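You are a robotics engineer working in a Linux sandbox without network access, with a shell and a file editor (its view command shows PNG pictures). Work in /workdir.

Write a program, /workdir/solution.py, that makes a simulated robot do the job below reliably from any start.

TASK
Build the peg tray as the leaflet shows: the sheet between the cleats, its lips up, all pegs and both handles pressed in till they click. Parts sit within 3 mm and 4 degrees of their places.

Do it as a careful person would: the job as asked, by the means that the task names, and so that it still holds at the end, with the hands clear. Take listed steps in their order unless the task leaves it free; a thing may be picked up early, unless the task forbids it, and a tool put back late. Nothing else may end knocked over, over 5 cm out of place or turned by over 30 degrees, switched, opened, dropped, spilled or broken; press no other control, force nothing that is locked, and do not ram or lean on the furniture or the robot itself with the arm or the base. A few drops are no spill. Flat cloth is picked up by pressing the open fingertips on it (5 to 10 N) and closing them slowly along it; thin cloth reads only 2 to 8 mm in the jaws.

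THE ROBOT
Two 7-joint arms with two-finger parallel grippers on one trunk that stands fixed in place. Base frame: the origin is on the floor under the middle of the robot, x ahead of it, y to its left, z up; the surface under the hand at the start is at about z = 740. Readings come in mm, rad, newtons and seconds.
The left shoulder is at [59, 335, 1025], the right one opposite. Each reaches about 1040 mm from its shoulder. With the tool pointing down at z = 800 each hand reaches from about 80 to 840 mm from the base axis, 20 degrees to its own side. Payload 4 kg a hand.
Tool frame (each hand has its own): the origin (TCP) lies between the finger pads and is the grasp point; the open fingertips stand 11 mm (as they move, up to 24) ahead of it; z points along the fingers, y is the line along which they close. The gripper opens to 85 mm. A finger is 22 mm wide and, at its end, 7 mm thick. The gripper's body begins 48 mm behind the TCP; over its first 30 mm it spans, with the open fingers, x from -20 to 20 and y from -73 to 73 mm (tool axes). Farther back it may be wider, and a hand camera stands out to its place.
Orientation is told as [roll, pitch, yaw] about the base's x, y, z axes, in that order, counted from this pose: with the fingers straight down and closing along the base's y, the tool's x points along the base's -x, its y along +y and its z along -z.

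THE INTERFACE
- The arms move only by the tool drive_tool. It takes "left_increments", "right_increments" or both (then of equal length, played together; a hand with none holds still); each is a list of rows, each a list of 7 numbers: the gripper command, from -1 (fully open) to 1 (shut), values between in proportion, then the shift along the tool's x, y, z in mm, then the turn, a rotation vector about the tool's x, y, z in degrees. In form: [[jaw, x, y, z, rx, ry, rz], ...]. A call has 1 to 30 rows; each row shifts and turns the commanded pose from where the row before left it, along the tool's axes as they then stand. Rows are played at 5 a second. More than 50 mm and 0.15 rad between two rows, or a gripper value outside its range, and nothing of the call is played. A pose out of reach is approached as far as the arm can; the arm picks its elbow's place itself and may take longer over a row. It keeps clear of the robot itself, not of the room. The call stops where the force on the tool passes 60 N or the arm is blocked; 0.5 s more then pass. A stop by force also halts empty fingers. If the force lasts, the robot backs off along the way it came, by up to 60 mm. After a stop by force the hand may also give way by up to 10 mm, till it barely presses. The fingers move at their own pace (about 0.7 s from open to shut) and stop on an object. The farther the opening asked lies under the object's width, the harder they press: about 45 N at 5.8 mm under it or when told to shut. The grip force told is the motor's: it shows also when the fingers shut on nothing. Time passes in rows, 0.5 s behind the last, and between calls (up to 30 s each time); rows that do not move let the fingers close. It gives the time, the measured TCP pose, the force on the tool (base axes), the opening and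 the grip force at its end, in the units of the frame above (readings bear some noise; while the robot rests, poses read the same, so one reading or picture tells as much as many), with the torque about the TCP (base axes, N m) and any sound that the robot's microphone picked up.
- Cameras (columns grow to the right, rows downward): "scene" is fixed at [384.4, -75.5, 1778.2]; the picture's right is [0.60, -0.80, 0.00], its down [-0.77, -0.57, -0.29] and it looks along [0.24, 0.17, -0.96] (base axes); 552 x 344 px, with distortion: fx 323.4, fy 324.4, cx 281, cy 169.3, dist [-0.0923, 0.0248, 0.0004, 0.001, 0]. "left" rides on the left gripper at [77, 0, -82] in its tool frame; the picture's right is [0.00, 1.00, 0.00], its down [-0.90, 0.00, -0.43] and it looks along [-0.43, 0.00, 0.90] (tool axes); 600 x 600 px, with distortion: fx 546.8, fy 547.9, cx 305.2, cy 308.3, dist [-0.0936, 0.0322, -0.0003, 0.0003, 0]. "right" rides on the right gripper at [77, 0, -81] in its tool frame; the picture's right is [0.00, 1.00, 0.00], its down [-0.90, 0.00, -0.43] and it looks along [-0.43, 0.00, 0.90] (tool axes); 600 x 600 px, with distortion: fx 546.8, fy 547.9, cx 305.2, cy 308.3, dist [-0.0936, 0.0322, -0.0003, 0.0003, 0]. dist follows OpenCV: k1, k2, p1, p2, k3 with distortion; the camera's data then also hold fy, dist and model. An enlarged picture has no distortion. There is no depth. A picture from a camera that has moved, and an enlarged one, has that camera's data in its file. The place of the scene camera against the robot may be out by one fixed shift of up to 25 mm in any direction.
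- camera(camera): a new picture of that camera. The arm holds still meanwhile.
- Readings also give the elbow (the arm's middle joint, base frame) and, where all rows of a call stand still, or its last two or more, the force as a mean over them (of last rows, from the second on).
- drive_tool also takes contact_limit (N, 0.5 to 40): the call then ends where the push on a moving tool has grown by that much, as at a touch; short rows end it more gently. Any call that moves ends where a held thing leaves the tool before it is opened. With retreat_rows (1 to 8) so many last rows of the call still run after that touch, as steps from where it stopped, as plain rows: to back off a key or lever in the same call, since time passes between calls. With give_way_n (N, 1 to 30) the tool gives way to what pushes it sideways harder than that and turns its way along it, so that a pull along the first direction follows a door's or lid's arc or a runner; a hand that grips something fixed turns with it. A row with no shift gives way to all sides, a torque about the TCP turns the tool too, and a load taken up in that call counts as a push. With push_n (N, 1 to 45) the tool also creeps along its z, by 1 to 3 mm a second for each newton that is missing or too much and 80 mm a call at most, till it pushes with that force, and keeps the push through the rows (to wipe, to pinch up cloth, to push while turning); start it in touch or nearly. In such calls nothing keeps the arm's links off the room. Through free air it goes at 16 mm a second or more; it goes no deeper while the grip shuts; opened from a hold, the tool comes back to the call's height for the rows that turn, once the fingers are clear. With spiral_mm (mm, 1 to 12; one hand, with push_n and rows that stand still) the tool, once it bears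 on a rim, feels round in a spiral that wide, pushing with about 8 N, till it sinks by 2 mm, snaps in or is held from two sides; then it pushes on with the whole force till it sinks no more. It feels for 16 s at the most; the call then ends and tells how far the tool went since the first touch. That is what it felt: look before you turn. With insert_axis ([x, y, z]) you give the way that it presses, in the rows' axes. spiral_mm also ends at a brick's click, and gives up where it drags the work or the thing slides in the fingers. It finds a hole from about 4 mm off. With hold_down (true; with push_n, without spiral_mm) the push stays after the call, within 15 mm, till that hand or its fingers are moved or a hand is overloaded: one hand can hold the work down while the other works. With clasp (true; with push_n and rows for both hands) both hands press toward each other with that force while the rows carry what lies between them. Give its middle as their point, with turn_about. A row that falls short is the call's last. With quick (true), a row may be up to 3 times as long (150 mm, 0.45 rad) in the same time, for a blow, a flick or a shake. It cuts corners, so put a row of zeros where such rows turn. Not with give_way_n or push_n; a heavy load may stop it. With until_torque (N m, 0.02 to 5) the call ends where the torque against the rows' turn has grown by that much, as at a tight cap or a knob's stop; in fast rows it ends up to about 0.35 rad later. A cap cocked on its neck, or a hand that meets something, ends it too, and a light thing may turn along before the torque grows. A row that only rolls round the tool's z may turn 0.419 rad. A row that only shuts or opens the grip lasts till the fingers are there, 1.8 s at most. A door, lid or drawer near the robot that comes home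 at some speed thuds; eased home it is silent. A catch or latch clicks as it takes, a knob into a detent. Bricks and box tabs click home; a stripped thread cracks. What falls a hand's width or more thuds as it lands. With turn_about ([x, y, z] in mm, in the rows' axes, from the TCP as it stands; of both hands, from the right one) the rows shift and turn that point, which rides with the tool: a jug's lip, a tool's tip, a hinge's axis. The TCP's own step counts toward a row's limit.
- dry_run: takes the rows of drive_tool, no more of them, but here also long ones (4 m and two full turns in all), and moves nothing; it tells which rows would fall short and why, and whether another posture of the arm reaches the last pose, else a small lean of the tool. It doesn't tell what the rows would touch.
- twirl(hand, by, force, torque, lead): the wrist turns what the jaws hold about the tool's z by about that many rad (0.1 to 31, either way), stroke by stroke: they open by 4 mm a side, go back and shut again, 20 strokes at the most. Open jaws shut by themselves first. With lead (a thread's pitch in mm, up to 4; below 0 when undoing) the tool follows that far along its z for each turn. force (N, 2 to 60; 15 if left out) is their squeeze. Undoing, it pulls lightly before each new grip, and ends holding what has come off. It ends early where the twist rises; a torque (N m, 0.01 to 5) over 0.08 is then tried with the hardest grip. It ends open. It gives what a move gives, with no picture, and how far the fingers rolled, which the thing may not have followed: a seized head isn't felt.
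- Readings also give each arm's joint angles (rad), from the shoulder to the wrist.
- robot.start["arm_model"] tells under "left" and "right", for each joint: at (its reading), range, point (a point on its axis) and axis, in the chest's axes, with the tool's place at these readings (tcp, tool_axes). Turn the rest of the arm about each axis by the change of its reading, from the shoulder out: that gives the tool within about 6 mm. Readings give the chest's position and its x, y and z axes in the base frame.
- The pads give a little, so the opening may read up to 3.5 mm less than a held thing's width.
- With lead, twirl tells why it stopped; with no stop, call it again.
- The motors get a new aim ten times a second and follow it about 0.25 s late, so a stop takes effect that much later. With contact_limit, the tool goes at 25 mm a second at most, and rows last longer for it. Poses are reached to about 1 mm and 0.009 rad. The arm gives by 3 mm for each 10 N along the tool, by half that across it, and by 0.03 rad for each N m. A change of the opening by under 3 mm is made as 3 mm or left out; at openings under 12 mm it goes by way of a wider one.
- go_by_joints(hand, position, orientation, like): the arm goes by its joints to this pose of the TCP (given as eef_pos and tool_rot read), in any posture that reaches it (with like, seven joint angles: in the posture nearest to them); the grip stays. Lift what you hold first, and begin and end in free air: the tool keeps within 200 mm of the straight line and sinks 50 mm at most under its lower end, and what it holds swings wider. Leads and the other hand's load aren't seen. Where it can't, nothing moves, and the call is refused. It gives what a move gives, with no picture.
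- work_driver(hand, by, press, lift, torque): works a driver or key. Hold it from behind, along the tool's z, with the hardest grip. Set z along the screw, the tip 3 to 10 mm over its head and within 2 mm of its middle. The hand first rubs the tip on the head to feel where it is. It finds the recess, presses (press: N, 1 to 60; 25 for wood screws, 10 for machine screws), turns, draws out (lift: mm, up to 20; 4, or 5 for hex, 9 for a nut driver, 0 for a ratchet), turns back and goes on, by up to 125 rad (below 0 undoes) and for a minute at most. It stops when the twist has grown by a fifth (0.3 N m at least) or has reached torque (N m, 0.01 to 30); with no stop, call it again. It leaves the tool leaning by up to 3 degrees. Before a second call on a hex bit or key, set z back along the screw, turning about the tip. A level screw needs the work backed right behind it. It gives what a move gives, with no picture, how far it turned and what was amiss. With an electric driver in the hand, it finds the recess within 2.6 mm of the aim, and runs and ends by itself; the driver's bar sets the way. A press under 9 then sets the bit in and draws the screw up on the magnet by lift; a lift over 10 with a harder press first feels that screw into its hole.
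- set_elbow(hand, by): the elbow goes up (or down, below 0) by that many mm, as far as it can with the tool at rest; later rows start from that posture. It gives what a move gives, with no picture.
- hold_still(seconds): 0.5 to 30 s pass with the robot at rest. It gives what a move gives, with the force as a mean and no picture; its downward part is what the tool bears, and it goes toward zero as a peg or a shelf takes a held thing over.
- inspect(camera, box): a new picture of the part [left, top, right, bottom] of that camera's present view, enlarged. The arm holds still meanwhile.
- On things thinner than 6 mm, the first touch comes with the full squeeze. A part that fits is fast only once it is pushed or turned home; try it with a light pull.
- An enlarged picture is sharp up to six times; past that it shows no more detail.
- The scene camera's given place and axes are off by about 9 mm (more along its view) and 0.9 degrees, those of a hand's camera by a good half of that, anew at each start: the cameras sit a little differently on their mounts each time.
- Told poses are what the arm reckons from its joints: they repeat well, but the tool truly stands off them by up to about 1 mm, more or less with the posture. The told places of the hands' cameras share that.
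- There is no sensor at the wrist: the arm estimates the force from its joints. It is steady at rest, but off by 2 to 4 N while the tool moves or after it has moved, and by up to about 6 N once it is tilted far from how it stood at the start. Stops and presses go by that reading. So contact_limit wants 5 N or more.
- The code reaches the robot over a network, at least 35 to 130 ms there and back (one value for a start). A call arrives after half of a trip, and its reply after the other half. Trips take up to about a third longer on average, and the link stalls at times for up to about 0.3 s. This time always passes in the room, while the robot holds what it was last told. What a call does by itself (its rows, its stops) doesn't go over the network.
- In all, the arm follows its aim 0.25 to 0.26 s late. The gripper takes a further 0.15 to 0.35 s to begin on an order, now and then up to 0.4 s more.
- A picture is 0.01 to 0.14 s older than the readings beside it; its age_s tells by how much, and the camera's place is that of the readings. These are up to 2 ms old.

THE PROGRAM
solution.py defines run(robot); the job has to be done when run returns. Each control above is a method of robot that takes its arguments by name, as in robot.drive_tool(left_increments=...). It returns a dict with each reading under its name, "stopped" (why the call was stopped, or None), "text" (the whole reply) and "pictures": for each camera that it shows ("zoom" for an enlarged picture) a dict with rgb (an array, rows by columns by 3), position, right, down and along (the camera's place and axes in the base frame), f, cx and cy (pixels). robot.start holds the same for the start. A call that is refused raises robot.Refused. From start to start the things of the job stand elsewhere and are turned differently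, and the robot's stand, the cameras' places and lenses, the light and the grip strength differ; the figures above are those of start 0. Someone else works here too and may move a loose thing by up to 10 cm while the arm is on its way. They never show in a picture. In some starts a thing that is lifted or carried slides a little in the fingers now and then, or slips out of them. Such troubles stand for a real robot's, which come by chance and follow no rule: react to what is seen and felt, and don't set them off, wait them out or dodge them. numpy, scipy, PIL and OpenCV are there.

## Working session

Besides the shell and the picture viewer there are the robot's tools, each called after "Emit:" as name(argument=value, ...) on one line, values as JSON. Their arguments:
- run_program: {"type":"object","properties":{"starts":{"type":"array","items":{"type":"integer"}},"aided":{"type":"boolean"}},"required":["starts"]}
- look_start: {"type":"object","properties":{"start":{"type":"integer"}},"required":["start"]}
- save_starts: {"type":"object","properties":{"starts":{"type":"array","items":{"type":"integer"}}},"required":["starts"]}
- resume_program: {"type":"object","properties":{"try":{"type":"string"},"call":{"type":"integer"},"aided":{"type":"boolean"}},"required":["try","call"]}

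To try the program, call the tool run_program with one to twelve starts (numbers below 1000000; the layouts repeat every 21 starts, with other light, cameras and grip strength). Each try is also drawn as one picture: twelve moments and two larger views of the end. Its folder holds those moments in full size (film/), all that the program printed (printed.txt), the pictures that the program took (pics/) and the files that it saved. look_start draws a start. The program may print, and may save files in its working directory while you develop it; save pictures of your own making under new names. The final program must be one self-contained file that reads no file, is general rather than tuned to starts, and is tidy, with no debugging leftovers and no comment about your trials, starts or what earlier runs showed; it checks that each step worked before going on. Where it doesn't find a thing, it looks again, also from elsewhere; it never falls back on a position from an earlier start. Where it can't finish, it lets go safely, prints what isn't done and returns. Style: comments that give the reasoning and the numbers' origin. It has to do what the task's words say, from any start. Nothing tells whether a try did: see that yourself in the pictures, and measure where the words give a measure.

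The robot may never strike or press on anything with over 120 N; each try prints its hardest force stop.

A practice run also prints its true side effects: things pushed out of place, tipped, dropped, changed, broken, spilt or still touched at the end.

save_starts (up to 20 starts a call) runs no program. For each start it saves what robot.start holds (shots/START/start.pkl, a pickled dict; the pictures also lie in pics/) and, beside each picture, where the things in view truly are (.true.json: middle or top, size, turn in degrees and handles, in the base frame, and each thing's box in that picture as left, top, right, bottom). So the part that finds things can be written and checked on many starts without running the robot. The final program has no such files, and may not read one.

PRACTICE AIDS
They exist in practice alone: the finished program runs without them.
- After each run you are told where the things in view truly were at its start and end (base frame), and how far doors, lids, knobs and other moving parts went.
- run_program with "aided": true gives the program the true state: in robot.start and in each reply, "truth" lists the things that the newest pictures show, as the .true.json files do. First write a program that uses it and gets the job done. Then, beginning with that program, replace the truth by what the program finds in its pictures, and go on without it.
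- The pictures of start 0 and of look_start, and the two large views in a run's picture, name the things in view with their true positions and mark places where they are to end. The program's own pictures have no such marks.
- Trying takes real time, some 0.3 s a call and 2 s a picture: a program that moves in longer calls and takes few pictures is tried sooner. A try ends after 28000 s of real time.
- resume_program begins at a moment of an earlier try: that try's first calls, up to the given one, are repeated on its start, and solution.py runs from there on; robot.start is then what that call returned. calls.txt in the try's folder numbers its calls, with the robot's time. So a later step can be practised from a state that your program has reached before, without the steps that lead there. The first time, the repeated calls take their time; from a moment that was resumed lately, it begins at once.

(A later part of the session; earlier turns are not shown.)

```bash
cd /workdir && cat src/7_parts.py
```

```text
# ---------------------------------------------------------------- finding pegs and handles

LEVEL = np.eye(3)
LIKELY, SURE = 0.44, 0.58       # marks of a fit: a wrong one gets some 0.35, a right one 0.5 to 0.9
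ENTERED = 8.0       # a part that is less high over its seat has its pins' bevels in the board
ON_TOP = np.array([9, 9, 0, 0, 0, 0.2])     # the spread of a part that stands in its stand


def pegs_in(view):
    fits = [PEG.fit([view], upright(*spot[:2, 3], PEG_STAND_Z), LEVEL, ON_TOP, 4, True)
            for score, spot in spots(view, PEG_STAND_Z + HEAD_SIDE) if score > 0.7]
    return [frame for frame, mark in fits if mark > SURE]


def handles_in(view):
    """Bars are also found on the leaflet and along the sheet's lips, but only
    the handles stand side by side, 70 mm apart."""
    for a, b in itertools.combinations([bar for _, bar in bars(view, HANDLE_STAND_Z + BAR_Z)], 2):
        off = inverse(a) @ nearest_turn(b, a)
        if abs(off[0, 3]) < 14 and abs(abs(off[1, 3]) - 70) < 6 and abs(yaw_of(off)) < 7 * DEG:
            return [HANDLE.fit([view], shifted(f, -BAR_Z * UP), LEVEL, ON_TOP, 8, True)[0] for f in (a, b)]
    return []


def take_stock(cell):
    """Finds the parts in their stands. Those nearest to the board are used first."""
    cell.terrain.learn(cell.find_board(cell.left))
    for point in cell.places(cell.right, cell.board[:3, 3] + [0, -300, 0]):
        view = cell.survey(cell.right, point)
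        for kind, finder in ((PEG, pegs_in), (HANDLE, handles_in)):
            found = [f for f in finder(view) if not cell.terrain.under(apply(cell.board, BOARD_CORNERS))[cell.terrain.cells(f[:3, 3])]]
            if len(found) > len(cell.stock[kind]):
                cell.stock[kind] = sorted(found, key=lambda f: np.linalg.norm((f - cell.board)[:3, 3]))
        if len(cell.stock[PEG]) >= 6 and cell.stock[HANDLE]:
            break
    else:
        raise Setback("not all parts are to be seen")
    dbg("found", *[f for _, f in cell.parts()])
    # A stand with its lugs reaches up to 40 mm beyond its parts.
    for kind, frames in cell.stock.items():
        cell.terrain.stands |= cell.terrain.under(apply(np.array(frames), kind.points).reshape(-1, 3), 36)
    cell.stands_place = np.mean([frame[:3, 3] for _, frame in cell.parts()], 0)


def study(cell, kind, hint):
    """The pose of a part that lies anyhow about that pose of its middle, and the fit's mark."""
    point = hint[:3, 3]
    arm = min(cell.arms, key=lambda arm: np.linalg.norm(point - arm.shoulder))
    cell.other(arm).park()
    arm.travel(arm.viewpoint(point, 300), opening=85)
    views = [arm.look(point, kind.span), *itertools.islice(arm.views_of(point, kind.span, 45 * DEG), 2)]
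    for spread in (kind.astray, 0.4 * kind.astray):
        frame, mark = kind.search(views, hint @ kind.attitudes @ pose(-kind.middle), hint[:3, :3], spread)
        hint = kind.pivot(frame, hint[:3, :3])
    dbg("studied", kind.name, frame, "tilt", tilt_of(frame) / DEG, "mark", mark, len(views)); stray_truth(cell, kind, frame, views)
    if any(gap(kind.pivot(other), kind.pivot(frame))[0] < 10 for _, other in cell.parts()):
        mark = 0.0
    return shifted(frame, max(TABLE_Z - apply(frame, kind.points)[:, 2].min(), 0) * UP), mark


def hints_of(cell, kind):
    """Rough poses of the middles of all that looks like such a part and isn't accounted for, best first."""
    views = [cell.survey(cell.right, cell.stands_place + [0, y, 0]) for y in (30, -200)]
    views += [cell.survey(cell.left, cell.board[:3, 3] + [x, y, 0]) for x, y in ((0, 330), (-80, 0))]
    views.append(cell.find_board(cell.left))
    terrain, hints = cell.terrain, []
    terrain.draw(cell.board, cell.parts())
    ground = np.minimum(minimum_filter(terrain.height, 7), PEG_STAND_Z)
    known = np.concatenate([np.zeros((1, 3))] + [apply(frame, other.points) for other, frame in cell.parts()])
    for view in views:
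        for score, hint in kind.candidates(view, BOARD_Z + kind.seen_at):
            # Each is moved along the line of sight down to where there is room for it.
            pixel = view.pixel(hint[:3, 3])
            hint[:3, 3] = point = view.at_height(pixel, ground[terrain.cells(hint[:3, 3])] + kind.seen_at)
            if (not terrain.barred[terrain.cells(point)]
                    and np.linalg.norm(view.pixel(known) - pixel, axis=1).min() > 7 * view.scale(point)):
                hints.append((score, hint))
    dbg("hints", *[x for h in sorted(hints, key=lambda h: -h[0])[:6] for x in (h[0], h[1][:2, 3])])
    return [hint for _, hint in sorted(hints, key=lambda h: -h[0])]


def find_stray(cell, kind):
    """Seeks a part that is neither in its stand nor on its seat, all over the table."""
    cell.left.park()
    cell.right.park()
    cell.note(cell.robot.hold_still(seconds=10))     # a peg rolls for that long
    fits, tried = [(None, 0.0)], []
    for hint in hints_of(cell, kind):
        if len(tried) < 5 and fits[-1][1] < SURE and all(gap(hint, other)[0] > 18 for other in tried):
            tried.append(hint)
            fits.append(study(cell, kind, hint))
    frame, mark = max(fits, key=lambda fit: fit[1])
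    if mark < LIKELY + 0.04:
        raise Setback("it isn't to be seen")
    return frame


# ---------------------------------------------------------------- planning

def rate(cell, kind, frame):
    """For each arm and hold: the strain of holding the part there, and which of its like poses has it."""
    frames = frame @ kind.twins
    tools = frames[:, None] @ kind.holds
    costs, downward = np.full((2, *tools.shape[:2]), np.inf), tools[..., 2, 2] < -0.4
    costs[:, downward] = [arm.strain(tools[downward]) for arm in cell.arms]
    for width in np.unique(kind.widths):
        some = np.isfinite(costs).any(0) & (kind.widths == width)
        costs[:, some] += np.where(cell.terrain.clears(tools[some], width), 0, np.inf)
    return costs.min(1), frames, costs.argmin(1)


def way(arm, kind, hold, start, goal):
    """The tool's poses for carrying a part over all else. A peg that falls rolls far,
    so it isn't carried along the table's front edge."""
    z = CLEAR_Z - 55 + max(np.linalg.norm(apply(inverse(hold), kind.points), axis=1).max(), 55)
    ends = [arm.above(tool, z) for tool in (start, goal)]
    inland = shifted(ends[0], [max(INLAND_X - start[0, 3], 0), 0, 0])
    inland = shifted(inland, (ends[1] - inland)[:3, 3] * [0, 0.3, 0])
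    return [ends[0], *([arm.above(inland, z)] if start[0, 3] < INLAND_X else []), ends[1]]


def plan(cell, kind, part, seat, astray):
    """The next move toward the seat: the arm, the hold's number, the part's pose and its goal, and
    whether that is the seat. A part that lies badly is first laid down better, twice if need be."""
    stops = [seat]
    if astray:
        for near in (cell.board[1, 3] + 330, cell.stands_place[1] - 160):
            spot = cell.terrain.free_spot([INLAND_X, near])
            stops += list(kind.lying_on(pose(spot) @ kind.rests, TABLE_Z))
    taken, parts, part_twin = rate(cell, kind, part)
    put, goals, goal_twin = (np.array(column) for column in zip(*(rate(cell, kind, stop) for stop in stops)))
    put += kind.costs
    put[0, :, ~kind.true] = np.inf
    rest = np.r_[0, np.full(len(stops) - 1, np.inf)]     # the cost from each stop on to the seat
    for _ in range(2):
        onward = (put + rest[:, None, None]).min(0)
        rest[1:] = 1.5 + (put[1:] - kind.costs + onward).min((1, 2))
    costs = taken + put + rest[:, None, None]
    for _ in range(20):
        stop, side, k = np.unravel_index(costs.argmin(), costs.shape)
        if np.isinf(costs.min()):
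            break
        arm, hold = cell.arms[side], kind.holds[k]
        start, goal = parts[part_twin[side, k]], goals[stop, goal_twin[stop, side, k]]
        up, *over = way(arm, kind, hold, start @ hold, goal @ hold)
        if arm.could(arm.above(backed(start @ hold, 40), CLEAR_Z), backed(start @ hold, 40), start @ hold, up, *over, goal @ hold):
            dbg("plan", arm.name, "stop", stop, "cost", costs.min(), "true", kind.true[k], "hold", hold, "pick", start @ hold, "put", goal @ hold, "goal tilt", tilt_of(goal) / DEG)
            return arm, k, start, goal, stop == 0
        dbg("NOT-COULD", arm.name, start @ hold, goal @ hold)
        alike = (kind.holds[:, :3, :3] * hold[:3, :3]).sum((1, 2)) > 1 + 2 * np.cos(13 * DEG)
        costs[slice(1) if stop == 0 else slice(1, None), side, alike] = np.inf
    raise Setback("it can't be reached")


# ---------------------------------------------------------------- handling

def pick(arm, kind, part, k, sunk):
    """Takes the part in that hold; gives its pose in the tool."""
    middle = apply(part, kind.middle)
    arm.travel(arm.viewpoint(middle, 250), opening=85)
    part, mark = kind.fit([arm.look(middle, kind.span)], part, LEVEL, ON_TOP * [1, 1, 1, 1, 1, kind is HANDLE], 4 if sunk else 2, sunk)
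    dbg("refit", part, mark)
    if mark < LIKELY:
        raise Setback("it isn't where it was")
    tool = part @ kind.holds[k]
    arm.travel(backed(tool, 40), opening=kind.widths[k] + 2 * JAW_ROOM)
    arm.settle(backed(tool, 18))
    # Of a handle that lies, the pads get 5 mm at best, so they go down to the ground.
    if arm.feel(backed(arm.aim, -18), 7) or kind is HANDLE and not sunk and arm.feel(shifted(arm.aim, -5 * UP), 6, 1):
        arm.drive([shifted(arm.tool, 0.4 * UP)] * 2)
        dbg("TOUCHED", (inverse(tool) @ arm.tool)[:3, 3], (arm.tool - tool)[:3, 3])
    if (inverse(tool) @ arm.tool)[2, 3] < -3:
        raise Setback("the fingers came down on something")
    arm.drive([arm.aim] * 2)
    grip = inverse(arm.tool) @ part
    grip[1, 3] = inverse(kind.holds[k])[1, 3]       # the jaws centre it
    arm.grasp(kind.widths[k], 2 if kind.true[k] else 8)
    dbg("grasped", arm.opening, arm.reading("grasp_force"), arm.force)
    return grip


def carry(arm, kind, grip, goal):
    arm.go(shifted(arm.aim, 18 * UP), step=6)
    arm.go(*way(arm, kind, inverse(grip), arm.aim, goal @ inverse(grip)), step=30)


def leave(arm):
    arm.release()
    arm.go(backed(arm.aim, 40), step=15)


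def set_down(arm, kind, grip, goal):
    """Lays the part down there, till it is felt to touch."""
    carry(arm, kind, grip, goal)
    arm.go(shifted(goal @ inverse(grip), 22 * UP), step=15)
    arm.feel(shifted(arm.aim, -28 * UP), 6, 2)
    arm.relax()
    leave(arm)


def check_grip(arm, grip):
    """A peg's pose in the tool by the hand's own camera; None where it has slid, for one view can't tell how."""
    held = arm.tool @ grip
    view = arm.look(apply(held, PEG.middle), PEG.span)
    found, mark = PEG.fit([view], held, held[:3, :3], 2 * np.eye(6)[0], 3)
    dbg("own", mark, inverse(held) @ found); own_truth(arm, PEG, held, found, view)
    return inverse(arm.tool) @ found if mark > LIKELY and gap(found, held)[0] < 1.2 else None


def watch(arm, kind, grip, seat):
    """The other hand looks at the held part and at its holes from two sides. Gives
    grip and seat as it sees them; what the two arms differ by is the same in both."""
    eye, held, views = arm.cell.other(arm), arm.tool @ grip, []
    rims = (kind.holes.holes[:, None] + 7 * circle(12)).reshape(-1, 3)
    pins = np.concatenate(kind.pins)
    marks = np.r_[apply(seat, rims), apply(held, np.r_[pins[::len(pins) // 16], kind.points[::len(kind.points) // 40]])]
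    for view in eye.views_of(apply(seat, (kind.pin_long + kind.top / 2) * UP), kind.span, 33 * DEG, marks):
        seen = kind.holes.measure(view, seat, 8, least=len(kind.holes.holes))[0]
        if seen is None:
            dbg("NOHOLE")
            continue
        if views:
            view.frame = seat @ inverse(seen) @ view.frame
        else:
            seat = seen
        views.append(view)
        if len(views) == 2:
            break
    eye.park()
    if not views:
        raise Setback("the holes aren't where they were")
    for spread in (kind.slide, 2.5 * kind.slide):
        found, mark = kind.search(views, [held], held[:3, :3], spread)
        dbg("watched", len(views), "mark", mark, "in seat", inverse(seat) @ found, "slid", inverse(held) @ found, "SLID" if gap(found, held)[0] > 4 or gap(found, held)[1] > 3 * DEG else ""); watch_truth(arm, kind, found, seat, views)
        if mark > LIKELY:
            return inverse(arm.tool) @ found, seat
    dbg("UNSEEN")
    return grip, seat


def press(arm, height, limit, rest, place):
    """Lowers the aim in steps of some 4 N till a click, that force, or a slide in the jaws.
    Under load the arm swerves, which would cock a handle and drag the board; so each step
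    also leads the tool back over its place and yields to what pushes it sideways."""
    cell = arm.cell
    for _ in range(24):
        force = arm.force - rest
        if cell.latched or force[2] > limit or height() < -2.5:
            break
        aside = 0.6 * (place - arm.tool[:3, 3]) + 0.2 * force * (force[2] > 3)
        arm.drive([shifted(arm.aim, aside * [1, 1, 0] - 3 * UP)] * 3)
        LOG.append("%.1f/%.0f,%.0f,%.0f%s" % (height(), *arm.force, "*" * cell.latched))


def aligned(arm, kind, grip, seat, height):
    """The tool pose that has the pins' ends that high over their holes, and the part as upright
    as the arm's reach allows; what is left of its tilt, the holes take out."""
    ends = pose(-kind.pin_long * UP)
    goal = shifted(seat, height * UP)
    tilt = Rotation.from_matrix((inverse(goal) @ arm.tool @ grip)[:3, :3]).as_rotvec() * [1, 1, 0]
    for share in (0, 0.25, 0.5, 0.75, 1):
        tool = goal @ pose(axes=turn(share * tilt)) @ inverse(grip @ ends)
        if arm.stretch(tool) < ARM_REACH + 12:
            break
    return tool


def insert(arm, kind, grip, seat, limit, grope):
    """Pushes the held part into its seat; True where its pins went in."""
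    def height():
        return (arm.tool @ grip)[2, 3] - seat[2, 3]

    above = aligned(arm, kind, grip, seat, 3)
    arm.settle(above)
    LOG.clear(); held_truth(arm, grip)
    rest, place = arm.force, above[:3, 3]
    press(arm, height, 8, rest, place)
    if grope and height() > ENTERED:
        arm.drive([arm.aim] * 2, push_n=10, spiral_mm=3, insert_axis=(-UP @ arm.tool[:3, :3]).tolist())
        show(arm, "SPIRAL")
        place = arm.tool[:3, 3]
    inside = height() < ENTERED
    if inside:
        pinch = apply(inverse(grip), FINGERTIP * UP)
        press(arm, height, limit, rest, place + apply(seat, pinch) - apply(above @ grip, pinch))
    dbg("pressed", arm.cell.latched, " ".join(LOG), "at", inverse(seat) @ arm.tool @ grip)
    arm.relax()
    return inside


def seat_part(arm, kind, grip, seat, fresh):
    """Puts the held part in its holes and presses it. Without a click it is drawn out and looked
    at again; when it goes in for the second time, it is left there for the fingertips."""
    cell, entries = arm.cell, 0
    # Held by one leg, a handle can't be pressed straight.
    firm = abs(apply(inverse(grip), FINGERTIP * UP)[0]) < LEG_X / 2
    carry(arm, kind, grip, seat)
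    for attempt in range(6):
        arm.go(aligned(arm, kind, grip, seat, 14), step=15)
        believed, grip = grip, check_grip(arm, grip) if fresh and kind is PEG and attempt == 0 else None
        if grip is None:
            grip, seat = watch(arm, kind, believed, seat)
            if attempt < 3 and gap(grip, believed)[1] > 5 * DEG:
                continue
        entries += insert(arm, kind, grip, seat, 24 if firm else 9, attempt > 1)
        if cell.latched or entries > firm or arm.feel(shifted(arm.aim, 14 * UP), 10):
            leave(arm)
            return
    raise Setback("it didn't find its holes")


def tamp(cell, kind, place):
    """Presses a part home with the shut fingertips. Their lowest edge lies level,
    and across a handle's bar, so that the push is straight down."""
    cell.find_board(cell.left)
    seat = cell.board @ place
    top, plans = apply(seat, kind.top * UP), []
    for arm, lean, aside, twist in itertools.product(cell.arms, steps(10, 50, 4), steps(-45, 45, 15), (-1, 1)):
        heading = arm.bearing(top) + aside
        axes = attitude(heading + twist * np.pi / 2, leaning(heading, lean))
        tool = pose(top - axes @ [0, -7 * np.sign(axes[2, 1]), FINGERTIP], axes)
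        if arm.reaches(tool) and (kind is PEG or abs(axes[:, 0] @ seat[:3, 0]) < np.cos(30 * DEG)):
            plans.append((lean + 0.1 * abs(aside), arm, tool))
    if not plans:
        raise Setback("it can't be reached")
    _, arm, tool = min(plans, key=lambda plan: plan[0])

    def height():
        return arm.tool[2, 3] - tool[2, 3]

    cell.other(arm).park()
    arm.travel(shifted(tool, 40 * UP), opening=0)
    arm.settle(shifted(tool, 16 * UP))
    LOG.clear()
    rest = arm.force
    press(arm, height, 38, rest, tool[:3, 3])
    # A part that was home already can't click again, but it bears the whole push down there.
    cell.latched |= abs(height()) < (1.8 if kind is PEG else 0.5) and (arm.force - rest)[2] > 38
    dbg("TAMPED", arm.name, tool, cell.latched, " ".join(LOG))
    arm.relax()
    arm.go(shifted(arm.aim, 30 * UP), step=15)


class Errand:
    """One part on its way to its place on the board, with what is known of it between tries."""

    def __init__(self, cell, kind, place):
        self.cell, self.kind, self.place = cell, kind, place
        self.home = cell.stock[kind].pop(0)     # None once it may have left its stand
        self.tamped = cell.latched = False

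    def advance(self):
        """Gets the part a step on; True once it has clicked."""
        cell, kind, fresh = self.cell, self.kind, self.home is not None
        if cell.latched:
            return True
        part = self.home if fresh else find_stray(cell, kind)
        off = inverse(cell.board @ self.place) @ part
        in_holes = np.linalg.norm(off[:2, 3]) < 4 and abs(off[2, 2]) > np.cos(12 * DEG) and not self.tamped
        if in_holes or self.move(part, fresh) and not cell.latched:
            self.tamped = True
            tamp(cell, kind, self.place)
        return cell.latched

    def move(self, part, fresh):
        """Takes it to its seat (True), or to where it lies better."""
        cell, kind, board = self.cell, self.kind, self.cell.board
        for arm in cell.arms:
            arm.park()
        cell.terrain.draw(board, cell.parts())
        arm, k, part, goal, last = plan(cell, kind, part, board @ self.place, not fresh)
        if last:
            # The two arms differ by up to 2 mm, so the one that does it looks for itself.
            cell.find_board(arm)
            if gap(cell.board, board)[0] > 8:
                return False
            goal = cell.board @ inverse(board) @ goal
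        self.home, self.tamped = None, False
        grip = pick(arm, kind, part, k, fresh)
        try:
            if last:
                seat_part(arm, kind, grip, goal, fresh)
            else:
                set_down(arm, kind, grip, goal)
        except Setback:
            if arm.holding and not cell.latched:
                cell.steady()
                set_down(arm, kind, grip, part)
            raise
        return last
```

```bash
cd /workdir && cat src/3_solid.py src/5_cell.py
```

```text
def lathe(profile, at=(0, 0, 0)):
    """Points of a round, convex piece with this (radius, height) profile."""
    return np.concatenate([circle(48) * r + z * UP for r, z in profile]) + at


def rod(a, b):
    """Points of a piece of the handle's wire from a to b, with round ends."""
    ball = lathe([(BAR_R * np.cos(t), BAR_R * np.sin(t)) for t in np.linspace(-90, 90, 13) * DEG])
    return np.r_[ball + a, ball + b]


class Solid:
    """A peg or a handle: convex pieces whose outline is laid on the edges in pictures."""

    def __init__(self, body, pins, middle):
        self.body, self.pins, self.middle = body, pins, middle * UP
        self.points = np.concatenate(body + pins)[::3]

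    def pivot(self, frame, axes=np.eye(3)):
        return pose(apply(frame, self.middle), axes)

    def outline(self, view, frame, sunk=False):
        """Points (own axes) where the line of sight grazes it, and the outline's normals there.
        The pins of a sunk part are in their holes."""
        hulls = []
        for piece in self.body + ([] if sunk else self.pins):
            px = view.pixel(apply(frame, piece))
            order = cv2.convexHull(px.astype(np.float32), returnPoints=False)[:, 0]
            sides = np.roll(px[order], -1, 0) - px[order]
            hulls.append((piece[order], px[order], sides, unit(sides[:, ::-1] * [1, -1])))
        spacing = max(1.5 * view.scale(frame[:3, 3]), 2.0)
        points, normals = [], []
        for own, (corners, px, sides, outward) in enumerate(hulls):
            run = np.r_[0, np.cumsum(np.linalg.norm(sides, axis=1))]
            at = np.arange(0, run[-1], spacing)
            k = np.searchsorted(run, at, "right") - 1
            part = ((at - run[k]) / np.maximum(run[k + 1] - run[k], 1e-9))[:, None]
            here = px[k] + part * sides[k]
            free = np.ones(len(at), bool)
            for other, (_, px2, _, outward2) in enumerate(hulls):
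                if other != own:
                    free &= (here @ outward2.T - (px2 * outward2).sum(1)).max(1) > -0.1
            points.append((corners[k] + part * (np.roll(corners, -1, 0)[k] - corners[k]))[free])
            normals.append(outward[k][free])
        return np.concatenate(points), np.concatenate(normals)

    def match(self, view, judge, frame, tries):
        """How well the outline that it has at frame lies on edges at each of these like poses."""
        points, normals = self.outline(view, frame)
        some = slice(None, None, 1 + len(points) // 70)
        return judge(view.pixel(apply(tries, points[some])), normals[some])

    def search(self, views, frames, axes, spread):
        """The best fit and its mark, from rough poses that may be off by spread (along and about
        these axes, through its middle). Random tries close in; the worse half drops out each round."""
        chance = np.random.default_rng(0)
        runs = [(0, frame, frame, np.zeros(6)) for frame in frames] * max(1, 8 // len(frames))
        for shrink, slack in ((1, 2.5), (0.6, 2.0), (0.35, 1.5), (0.2, 1.0), (0.1, 0.7)):
            judges = [view.judge(apply(frames[0], self.middle), slack) for view in views]
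            for k, (_, now, rough, x) in enumerate(runs):
                xs = np.vstack([x, x + shrink * chance.normal(size=(400, 6))])
                tries = swung(rough, self.pivot(rough, axes), xs * spread)
                scores = np.mean([self.match(*pair, now, tries) for pair in zip(views, judges)], 0)
                scores -= 0.003 * (xs ** 2).sum(1)      # of two like matches, the nearer one wins
                runs[k] = scores.max(), tries[scores.argmax()], rough, xs[scores.argmax()]
            runs = sorted(runs, key=lambda run: -run[0])[:max(4, len(runs) // 2)]
        return max((self.fit(views, run[1], axes, spread) for run in runs[:4]), key=lambda fit: fit[1])

    def fit(self, views, frame, axes, spread, reach=0.0, sunk=False):
        """The pose near frame that fits the outline, and a mark from 0 to 1 for the fit. It finds
        edges that are about 1 mm off, and reach mm more. Each view may also shift a little, as its
        camera's place is unsure; less than the 0.5 mm that it is, for a view's errors hang together."""
        pivot, x = self.pivot(frame, axes), np.zeros(6 + 2 * len(views))
        scales = [view.scale(frame[:3, 3]) for view in views]

        def placed(x):
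            return swung(frame, pivot, x[:6] * spread)

        def pixels(x, k, points):
            return views[k].pixel(apply(placed(x), points)) + 0.1 * scales[k] * x[6 + 2 * k:8 + 2 * k]

        def misses(x):
            return np.concatenate([((pixels(x, k, points) - edge) * normals).sum(1)
                                   for k, points, normals, edge in matches])

        for first, window in ((True, 1.0), (False, 0.7), (False, 0.5)):
            matches, count = [], 0
            for k, (view, scale) in enumerate(zip(views, scales)):
                points, normals = self.outline(view, placed(x), sunk)
                seen = view.shows(apply(placed(x), points))
                if seen.sum() < 8:
                    return frame, 0.0
                points, normals = points[seen], normals[seen]
                near = pixels(x, k, points)
                if first and reach:
                    some = slice(None, None, 1 + len(points) // 80)
                    near += view.best_shift(near[some], normals[some], reach * scale)
                edge, found = view.edges(near, normals, 1.5 + window * scale)
                # An edge is found to about 0.4 px, and the model is right to about 0.1 mm.
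                matches.append((k, points[found], normals[found] / (0.4 + 0.1 * scale), edge[found]))
                count += len(points)
            # Least squares, weighted anew each time so that stray edges count little.
            weight = np.ones(len(misses(x)))
            for _ in range(4):
                x = least_squares(lambda x: np.r_[misses(x) * weight, x], x, method="lm").x
                weight = 1 / np.sqrt(1 + (misses(x) / (1.2 if first else 0.7)) ** 2)
        found = placed(x)
        likeness = [self.match(view, view.judge(apply(found, self.middle), 1.5), found, found[None]) for view in views]
        return found, (np.mean(likeness) + (abs(misses(x)) < 1.4).sum() / count) / 2


def holds_on(axes, angles, across, deep):
    """Tool poses that pinch a round piece across the y of these poses, with the fingers at these
    angles to their z and the piece so far across the pads and so deep in them; and their costs.
    A pad's corner reaches where its middle would put the fingertips on the ground, but holds less well."""
    touch = grid(across, deep)[:, [0, 2, 1]]
    tools = chained(axes, turned(1, angles), pose(axes=POINTING_DOWN), pose(touch * [-1, 0, 1] - FINGERTIP * UP))
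    costs = 1.5 / touch[:, 2] + 1 / (11 - abs(touch[:, 0]))
    return tools, np.tile(costs, len(tools) // len(touch))


class Kind(Solid):
    """A sort of part, with the ways in which it can be held and can lie."""

    def __init__(self, *shape):
        super().__init__(*shape)
        self.holds, self.costs, self.widths = np.zeros((0, 4, 4)), np.zeros(0), np.zeros(0)
        self.true = np.zeros(0, bool)

    def add_holds(self, tools, costs, width, true=True):
        """Only in a true hold does the part keep the pose that it was taken in."""
        self.holds, self.costs = np.r_[self.holds, tools], np.r_[self.costs, costs]
        self.widths, self.true = np.r_[self.widths, [width] * len(costs)], np.r_[self.true, [true] * len(costs)]

    def lying_on(self, frames, z):
        return shifted(frames, (z - apply(frames, self.points)[..., 2].min(-1, keepdims=True)) * UP)


class Peg(Kind):
    name, span, pin_long, top, seen_at = "peg", 120, STEM_LONG, HEAD_TOP, 12
    holes = Plate([[0, 0, 0]], [SHEET_HOLE_R])
    twins = turned(2, steps(0, 350, 10))
    # It comes to rest on rim and stem, on the head's side, or on the dome.
    rests = chained(turned(2, steps(0, 315, 45)), turned(1, np.array([58, 90, 127]) * DEG))
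    attitudes = np.concatenate([chained(turned(2, steps(0, 359, 360 / count)[:count]), turned(1, tilt * DEG))
                                for tilt, count in ((0, 1), (30, 5), (58, 9), (90, 10), (127, 8), (158, 4), (180, 1))])
    # The spreads of its pose about where it is seen from afar, and about its place in the jaws (y).
    astray, slide = np.array([4, 4, 7, 0.2, 0.2, 0.2]), np.array([3.5, 1.2, 4, 0.015, 0.12, 0])
    candidates = staticmethod(spots)

    def __init__(self):
        dome = [(HEAD_R * np.cos(t), HEAD_SIDE + (HEAD_TOP - HEAD_SIDE) * np.sin(t)) for t in steps(0, 90, 10)]
        stem = [(STEM_R, 0), (STEM_R, 1.5 - STEM_LONG), (STEM_R - 1.5, -STEM_LONG)]
        super().__init__([lathe([(HEAD_R, 0)] + dome)], [lathe(stem)], 8)
        self.add_holds(*holds_on(pose(6.5 * UP), steps(-180, 175, 5), (-5, 0, 5), (3, 4, 5.7, 9)), 2 * HEAD_R)
        # Against a wall the jaws can't straddle the head. Pinched aslant or end to end, it can be carried off.
        for slant in np.array([-90, -60, -30, 30, 60, 90]) * DEG:
            reach = self.points @ turned(0, slant)[:3, 1]
            ends = [self.points[side * reach > (side * reach).max() - 0.7].mean(0) for side in (-1, 1)]
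            tools, costs = holds_on(pose(np.mean(ends, 0)) @ turned(0, slant), steps(-180, 165, 15), (-5, 0, 5), (6, 10))
            self.add_holds(tools, costs + 1, round(np.ptp(reach)), False)


class Handle(Kind):
    name, span, pin_long, top, seen_at = "handle", 190, PIN_LONG, BAR_Z + BAR_R, 15
    holes = Plate(grid((-LEG_X, LEG_X), [0]), [HANDLE_HOLE_R] * 2)
    twins = turned(2, np.array([0, np.pi]))
    rests = chained(turned(2, steps(0, 330, 30)), turned(0, 92 * DEG))
    attitudes = chained(turned(1, steps(-14, 14, 14)), turned(0, steps(0, 340, 20)))
    astray, slide = np.array([7, 3, 12, 0.15, 0.12, 0.04]), np.array([4, 3, 4, 0.15, 0.08, 0.04])
    candidates = staticmethod(bars)

    def __init__(self):
        bend = [np.array([LEG_X - BEND_R + BEND_R * np.sin(t), 0, BAR_Z - BEND_R + BEND_R * np.cos(t)])
                for t in steps(0, 90, 22.5)] + [np.array([LEG_X, 0, BAR_R])]
        line = [p * [-1, 1, 1] for p in bend[::-1]] + bend
        feet = grid((-LEG_X, LEG_X), [0])
        pin = [(PIN_R, 0), (PIN_R, 1 - PIN_LONG), (PIN_R - 1, -PIN_LONG)]
        super().__init__([rod(a, b) for a, b in zip(line, line[1:])]
                         + [lathe([(COLLAR_R, 0), (COLLAR_R, 3)], at) for at in feet],
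                         [lathe(pin, at) for at in feet], BAR_Z)
        angles = np.r_[steps(-144, -36, 6), steps(36, 144, 6)]
        bar = chained(pose(BAR_Z * UP), turned(1, np.pi / 2), turned(2, steps(0, 354, 6)))
        self.add_holds(*holds_on(bar, angles, (-5, 0, 5), (3.2, 13)), 2 * BAR_R)
        # Lying flat, it can be stood up only by a leg. The rest of it has to keep off the open hand.
        leg = chained(pose([LEG_X, 0, 15]), turned(2, steps(0, 354, 6)))
        tools, costs = holds_on(leg, angles, (-5, 0, 5), (2.5, 3.2, 8))
        wire = np.concatenate([np.linspace(a, b, 1 + int(np.linalg.norm(a - b) / 3)) for a, b in zip(line, line[1:])]
                              + [at + 4 * circle(6) for at in feet])
        wire, free = apply(inverse(tools), wire), True
        for low, high in hand_boxes(2 * (BAR_R + JAW_ROOM)):
            free &= np.linalg.norm(wire - np.clip(wire, low, high), axis=-1).min(1) > BAR_R + 1.5
        self.add_holds(tools[free], costs[free] + 1, 2 * BAR_R)


PEG, HANDLE = Peg(), Handle()


# ---------------------------------------------------------------- the table

class Terrain:
    """What stands on the table, as heights over its plan."""
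    STEP, CORNER, CELLS = 2.0, np.array([380, -600]), np.array([385, 800])

    def __init__(self):
        self.seen, self.bare = np.zeros((2, *self.CELLS[::-1]), bool)
        self.plan = np.stack(np.meshgrid(*map(np.arange, self.CELLS)), -1) * self.STEP + self.CORNER
        self.stands = np.zeros_like(self.seen)
        self.height = self.barred = None

    def cells(self, points):
        """Rows and columns."""
        index = np.clip((points[..., :2] - self.CORNER) / self.STEP + 0.5, 0, self.CELLS - 1).astype(int)
        return index[..., 1], index[..., 0]

    def under(self, points, margin=0.0):
        """The cells under a convex thing, and within a margin of it."""
        mask = np.zeros(self.seen.shape, np.uint8)
        around = points[:, None] + margin * circle(8)
        cv2.fillConvexPoly(mask, cv2.convexHull(np.stack(self.cells(around)[::-1], -1).reshape(-1, 2).astype(np.int32)), 1)
        return mask > 0

    def learn(self, view):
        """Where any view shows the table's green, nothing big stands."""
        points, colours, seen = view.from_above(TABLE_Z, self.STEP)
        self.seen[self.cells(points[seen])] = True
        self.bare[self.cells(points[seen & is_green(colours)])] = True

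    def draw(self, board, parts):
        """Sets up the heights for the board with its sheet, and these (kind, pose) of parts."""
        def slab(half, z, y=0.0):
            return apply(board, grid((-half[0], half[0]), (y - half[1], y + half[1]), z))

        taken, tray = self.seen & ~self.bare, self.under(slab(BOARD_HALF, 0), 12)
        self.height = np.where(taken & self.stands & ~tray, PEG_STAND_Z, TABLE_Z)
        # The board, the cleats' ring, the sheet in it and its lips.
        for points in ([slab(BOARD_HALF, 0), slab(SHEET_HALF + 8, 4), slab(SHEET_HALF, SHEET_THICK)]
                       + [slab((SHEET_HALF[0], 1), 20, y) for y in (-LIP_Y, LIP_Y)]):
            self.height[self.under(points)] = points[0, 2]
        for kind, frame in parts:
            for points in (apply(frame, piece) for piece in kind.body):
                self.height = np.maximum(self.height, self.under(points) * points[:, 2].max())
        # Anything else that is wider than a part is the floor beyond the edge or, farther
        # back, the leaflet, whose face rises by 3 in 1 to 270 mm.
        self.barred = cv2.morphologyEx((taken & ~tray & ~self.stands).astype(np.uint8), cv2.MORPH_OPEN, np.ones((21, 21))) > 0
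        inside = self.STEP * cv2.distanceTransform((self.barred | ~self.seen).astype(np.uint8), cv2.DIST_L2, 5)
        behind = self.barred & (self.plan[..., 0] > board[0, 3])
        self.height = np.maximum(self.height, behind * (TABLE_Z + np.minimum(3 * inside, 270)))

    def clears(self, tools, width):
        """Where the hand can come along its fingers to these poses and shut on that width."""
        shut, wide = hand_boxes(width), hand_boxes(width + 2 * JAW_ROOM)
        left = np.arange(len(tools))
        for k, (low, high) in enumerate(zip(np.minimum(shut, wide)[:, 0], np.maximum(shut, wide)[:, 1])):
            # Fingers are tested along their edges; the big boxes more coarsely, with a wider berth.
            spacing, berth, faces = (4.5, 3, 2) if k < 4 else (16, 11, 1)
            height = maximum_filter(self.height, berth) + 1.1
            points = np.array(list(itertools.product(*(np.linspace(a, b, 2 + int((b - a) / spacing)) for a, b in zip(low, high)))))
            points = points[((points == low) | (points == high)).sum(1) >= faces]
            for some in (points[points[:, 2] == high[2]], points, points[points[:, 2] == high[2]] - 40 * UP):
                placed = apply(tools[left], some)
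                left = left[(placed[..., 2] > height[self.cells(placed)]).all(1)]
        return np.isin(np.arange(len(tools)), left)

    def free_spot(self, near):
        """A point with 100 mm of bare table all round it, or as much as can be had near that one."""
        room = self.STEP * cv2.distanceTransform((self.bare & (self.height == TABLE_Z)).astype(np.uint8), cv2.DIST_L2, 5)
        score = np.minimum(room, 100) - 0.15 * np.linalg.norm(self.plan - near, axis=-1)
        return np.r_[self.plan.reshape(-1, 2)[score.argmax()], TABLE_Z]
# ---------------------------------------------------------------- the job

def nearest_turn(frame, like):
    """The frame, or the same turned by half a turn, whichever is more like the other."""
    return frame if frame[:3, 0] @ like[:3, 0] >= 0 else frame @ upright(0, 0, 0, np.pi)


class Cell:
    def __init__(self, robot):
        self.robot, self.reply = robot, robot.start
        self.arms = self.left, self.right = Arm(self, "left"), Arm(self, "right")
        self.board = self.sheet_place = self.stands_place = None
        self.latched = False
        self.terrain = Terrain()
        self.stock = {PEG: [], HANDLE: []}      # poses of the parts that are still in their stands
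        self.mounted = []                       # kinds and places on the board of those that have clicked

    def note(self, reply):
        self.reply = reply
        self.listen(reply)
        for arm in self.arms:
            if arm.holding and arm.opening < 1:
                arm.holding = False
                raise Setback("it slipped out of the jaws")
        return reply

    def listen(self, reply):
        """A push fit snaps as it goes home, and pops as it comes out again."""
        heard = " ".join(line for line in reply["text"].splitlines() if "heard" in line)
        self.latched = (self.latched or "snap" in heard) and "pop" not in heard

    def other(self, arm):
        return self.right if arm is self.left else self.left

    def places(self, arm, first=None):
        """Where to look for a thing: where it is expected, then all over the arm's part of the table."""
        around = grid((690, 600, 820), arm.side * np.array([180, 500, -100, 700]), TABLE_Z)
        if first is None:
            return list(around)
        return [first] + sorted(around, key=lambda p: np.linalg.norm(p - first))

    def find_plate(self, arm, plate, z, expected):
        """Seeks the board or the sheet; gives its pose and a view of it from straight above."""
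        self.other(arm).park()
        for point in self.places(arm, expected):
            for _ in range(3):
                arm.travel(arm.viewpoint(point, 440), opening=85)
                view = arm.look()
                found = plate.search(view, z)
                if found is None:
                    break
                if np.linalg.norm(found[:2, 3] - point[:2]) < 40:
                    measured = plate.measure(view, found, 7, *((LOOSE, 4) if plate is SHEET else ()))[0]
                    # Once it is built, no hole of the board is left to be seen.
                    if measured is not None or plate is BOARD:
                        return (found if measured is None else measured), view
                    break
                point = found[:3, 3]
        raise Setback("the board isn't to be seen" if plate is BOARD else "the sheet isn't to be seen")

    def keep_board(self, frame):
        """The board keeps the sense that it was first given, so its holes keep their numbers."""
        self.board = frame if self.board is None else nearest_turn(frame, self.board)
        return self.board

    def find_board(self, arm):
        frame, view = self.find_plate(arm, BOARD, BOARD_Z, None if self.board is None else self.board[:3, 3])
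        # The sheet may lie a little askew, so only the handles' holes tell the board's place for sure.
        ends = BOARD_ENDS.measure(view, frame, 3)[0]
        self.keep_board(frame if ends is None else ends)
        return view

    def parts(self):
        """Kinds and poses of all parts that are where they belong."""
        return ([(kind, frame) for kind, frames in self.stock.items() for frame in frames]
                + [(kind, self.board @ place) for kind, place in self.mounted])

    def survey(self, arm, point):
        """A view from straight above, which also brings the terrain up to date."""
        self.other(arm).park()
        arm.travel(arm.viewpoint(np.r_[point[:2], TABLE_Z], 420), opening=85)
        view = arm.look()
        self.terrain.learn(view)
        self.terrain.draw(self.board, self.parts())
        return view

    def steady(self):
        """After a setback the aims are taken anew from the readings."""
        for arm in self.arms:
            arm.aim, arm.aim_checks = arm.tool, 1

    def let_go(self):
        """Sets down what is still held, opens the jaws and lifts both hands clear."""
        self.steady()
        for arm in self.arms:
            if arm.holding:
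                arm.feel(shifted(arm.aim, (TABLE_Z - arm.aim[2, 3]) * UP), 6)
            if arm.jaw == 1:
                arm.release()
                arm.go(backed(arm.aim, 40), step=15)
            arm.rise()

    def calibrate(self, arm):
        """Finds how the hand camera really sits (some 5 mm and half a degree off) from
        views of the bare board's holes with the hand turned and leaned in different ways."""
        view = self.find_board(arm)
        views, start = [view], self.board
        for distance, lean, twist in ((360, 20, -80), (340, 42, 0), (360, 20, 80), (230, 25, 0)):
            arm.travel(arm.viewpoint(start[:3, 3], distance, lean * DEG, twist * DEG))
            views.append(arm.look())
        sightings = [BOARD.measure(view, start, 15)[1] for view in views]
        if sum(len(seen) >= 4 for seen in sightings) < 4:
            raise Setback("too few of the board's holes were seen")
        # Spreads from the task: the mount's error, and that of each told pose; holes are found to 0.2 px.
        mount, told = np.repeat([4.0, 0.4 * DEG], 3), np.repeat([0.5, 0.08 * DEG], 3)

        def misses(x):
            board, out = nudged(start, x[6:12] * FLAT), []
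            for view, seen, slip in zip(views, sightings, x[12:].reshape(-1, 6)):
                view.frame = nudged(view.told, x[:6] * mount + slip * told)
                out += [(view.pixel(apply(board, BOARD.holes[i])) - px) / 0.2 for i, px in seen.items()]
            return np.r_[np.concatenate(out), x]

        fit = least_squares(misses, np.zeros(12 + 6 * len(views)), method="lm")
        if abs(fit.x[12:]).max() > 4.5:
            raise Setback("the views of the board don't agree")
        arm.mount_error = fit.x[:6] * mount
        self.keep_board(nudged(start, fit.x[6:12] * FLAT))
        dbg("calibrated", arm.name, arm.mount_error[:3], arm.mount_error[3:] / DEG, "slip", abs(fit.x[12:]).max(), "rms", fit.fun[:-len(fit.x)].std() * 0.2, [len(s) for s in sightings], self.board)
```

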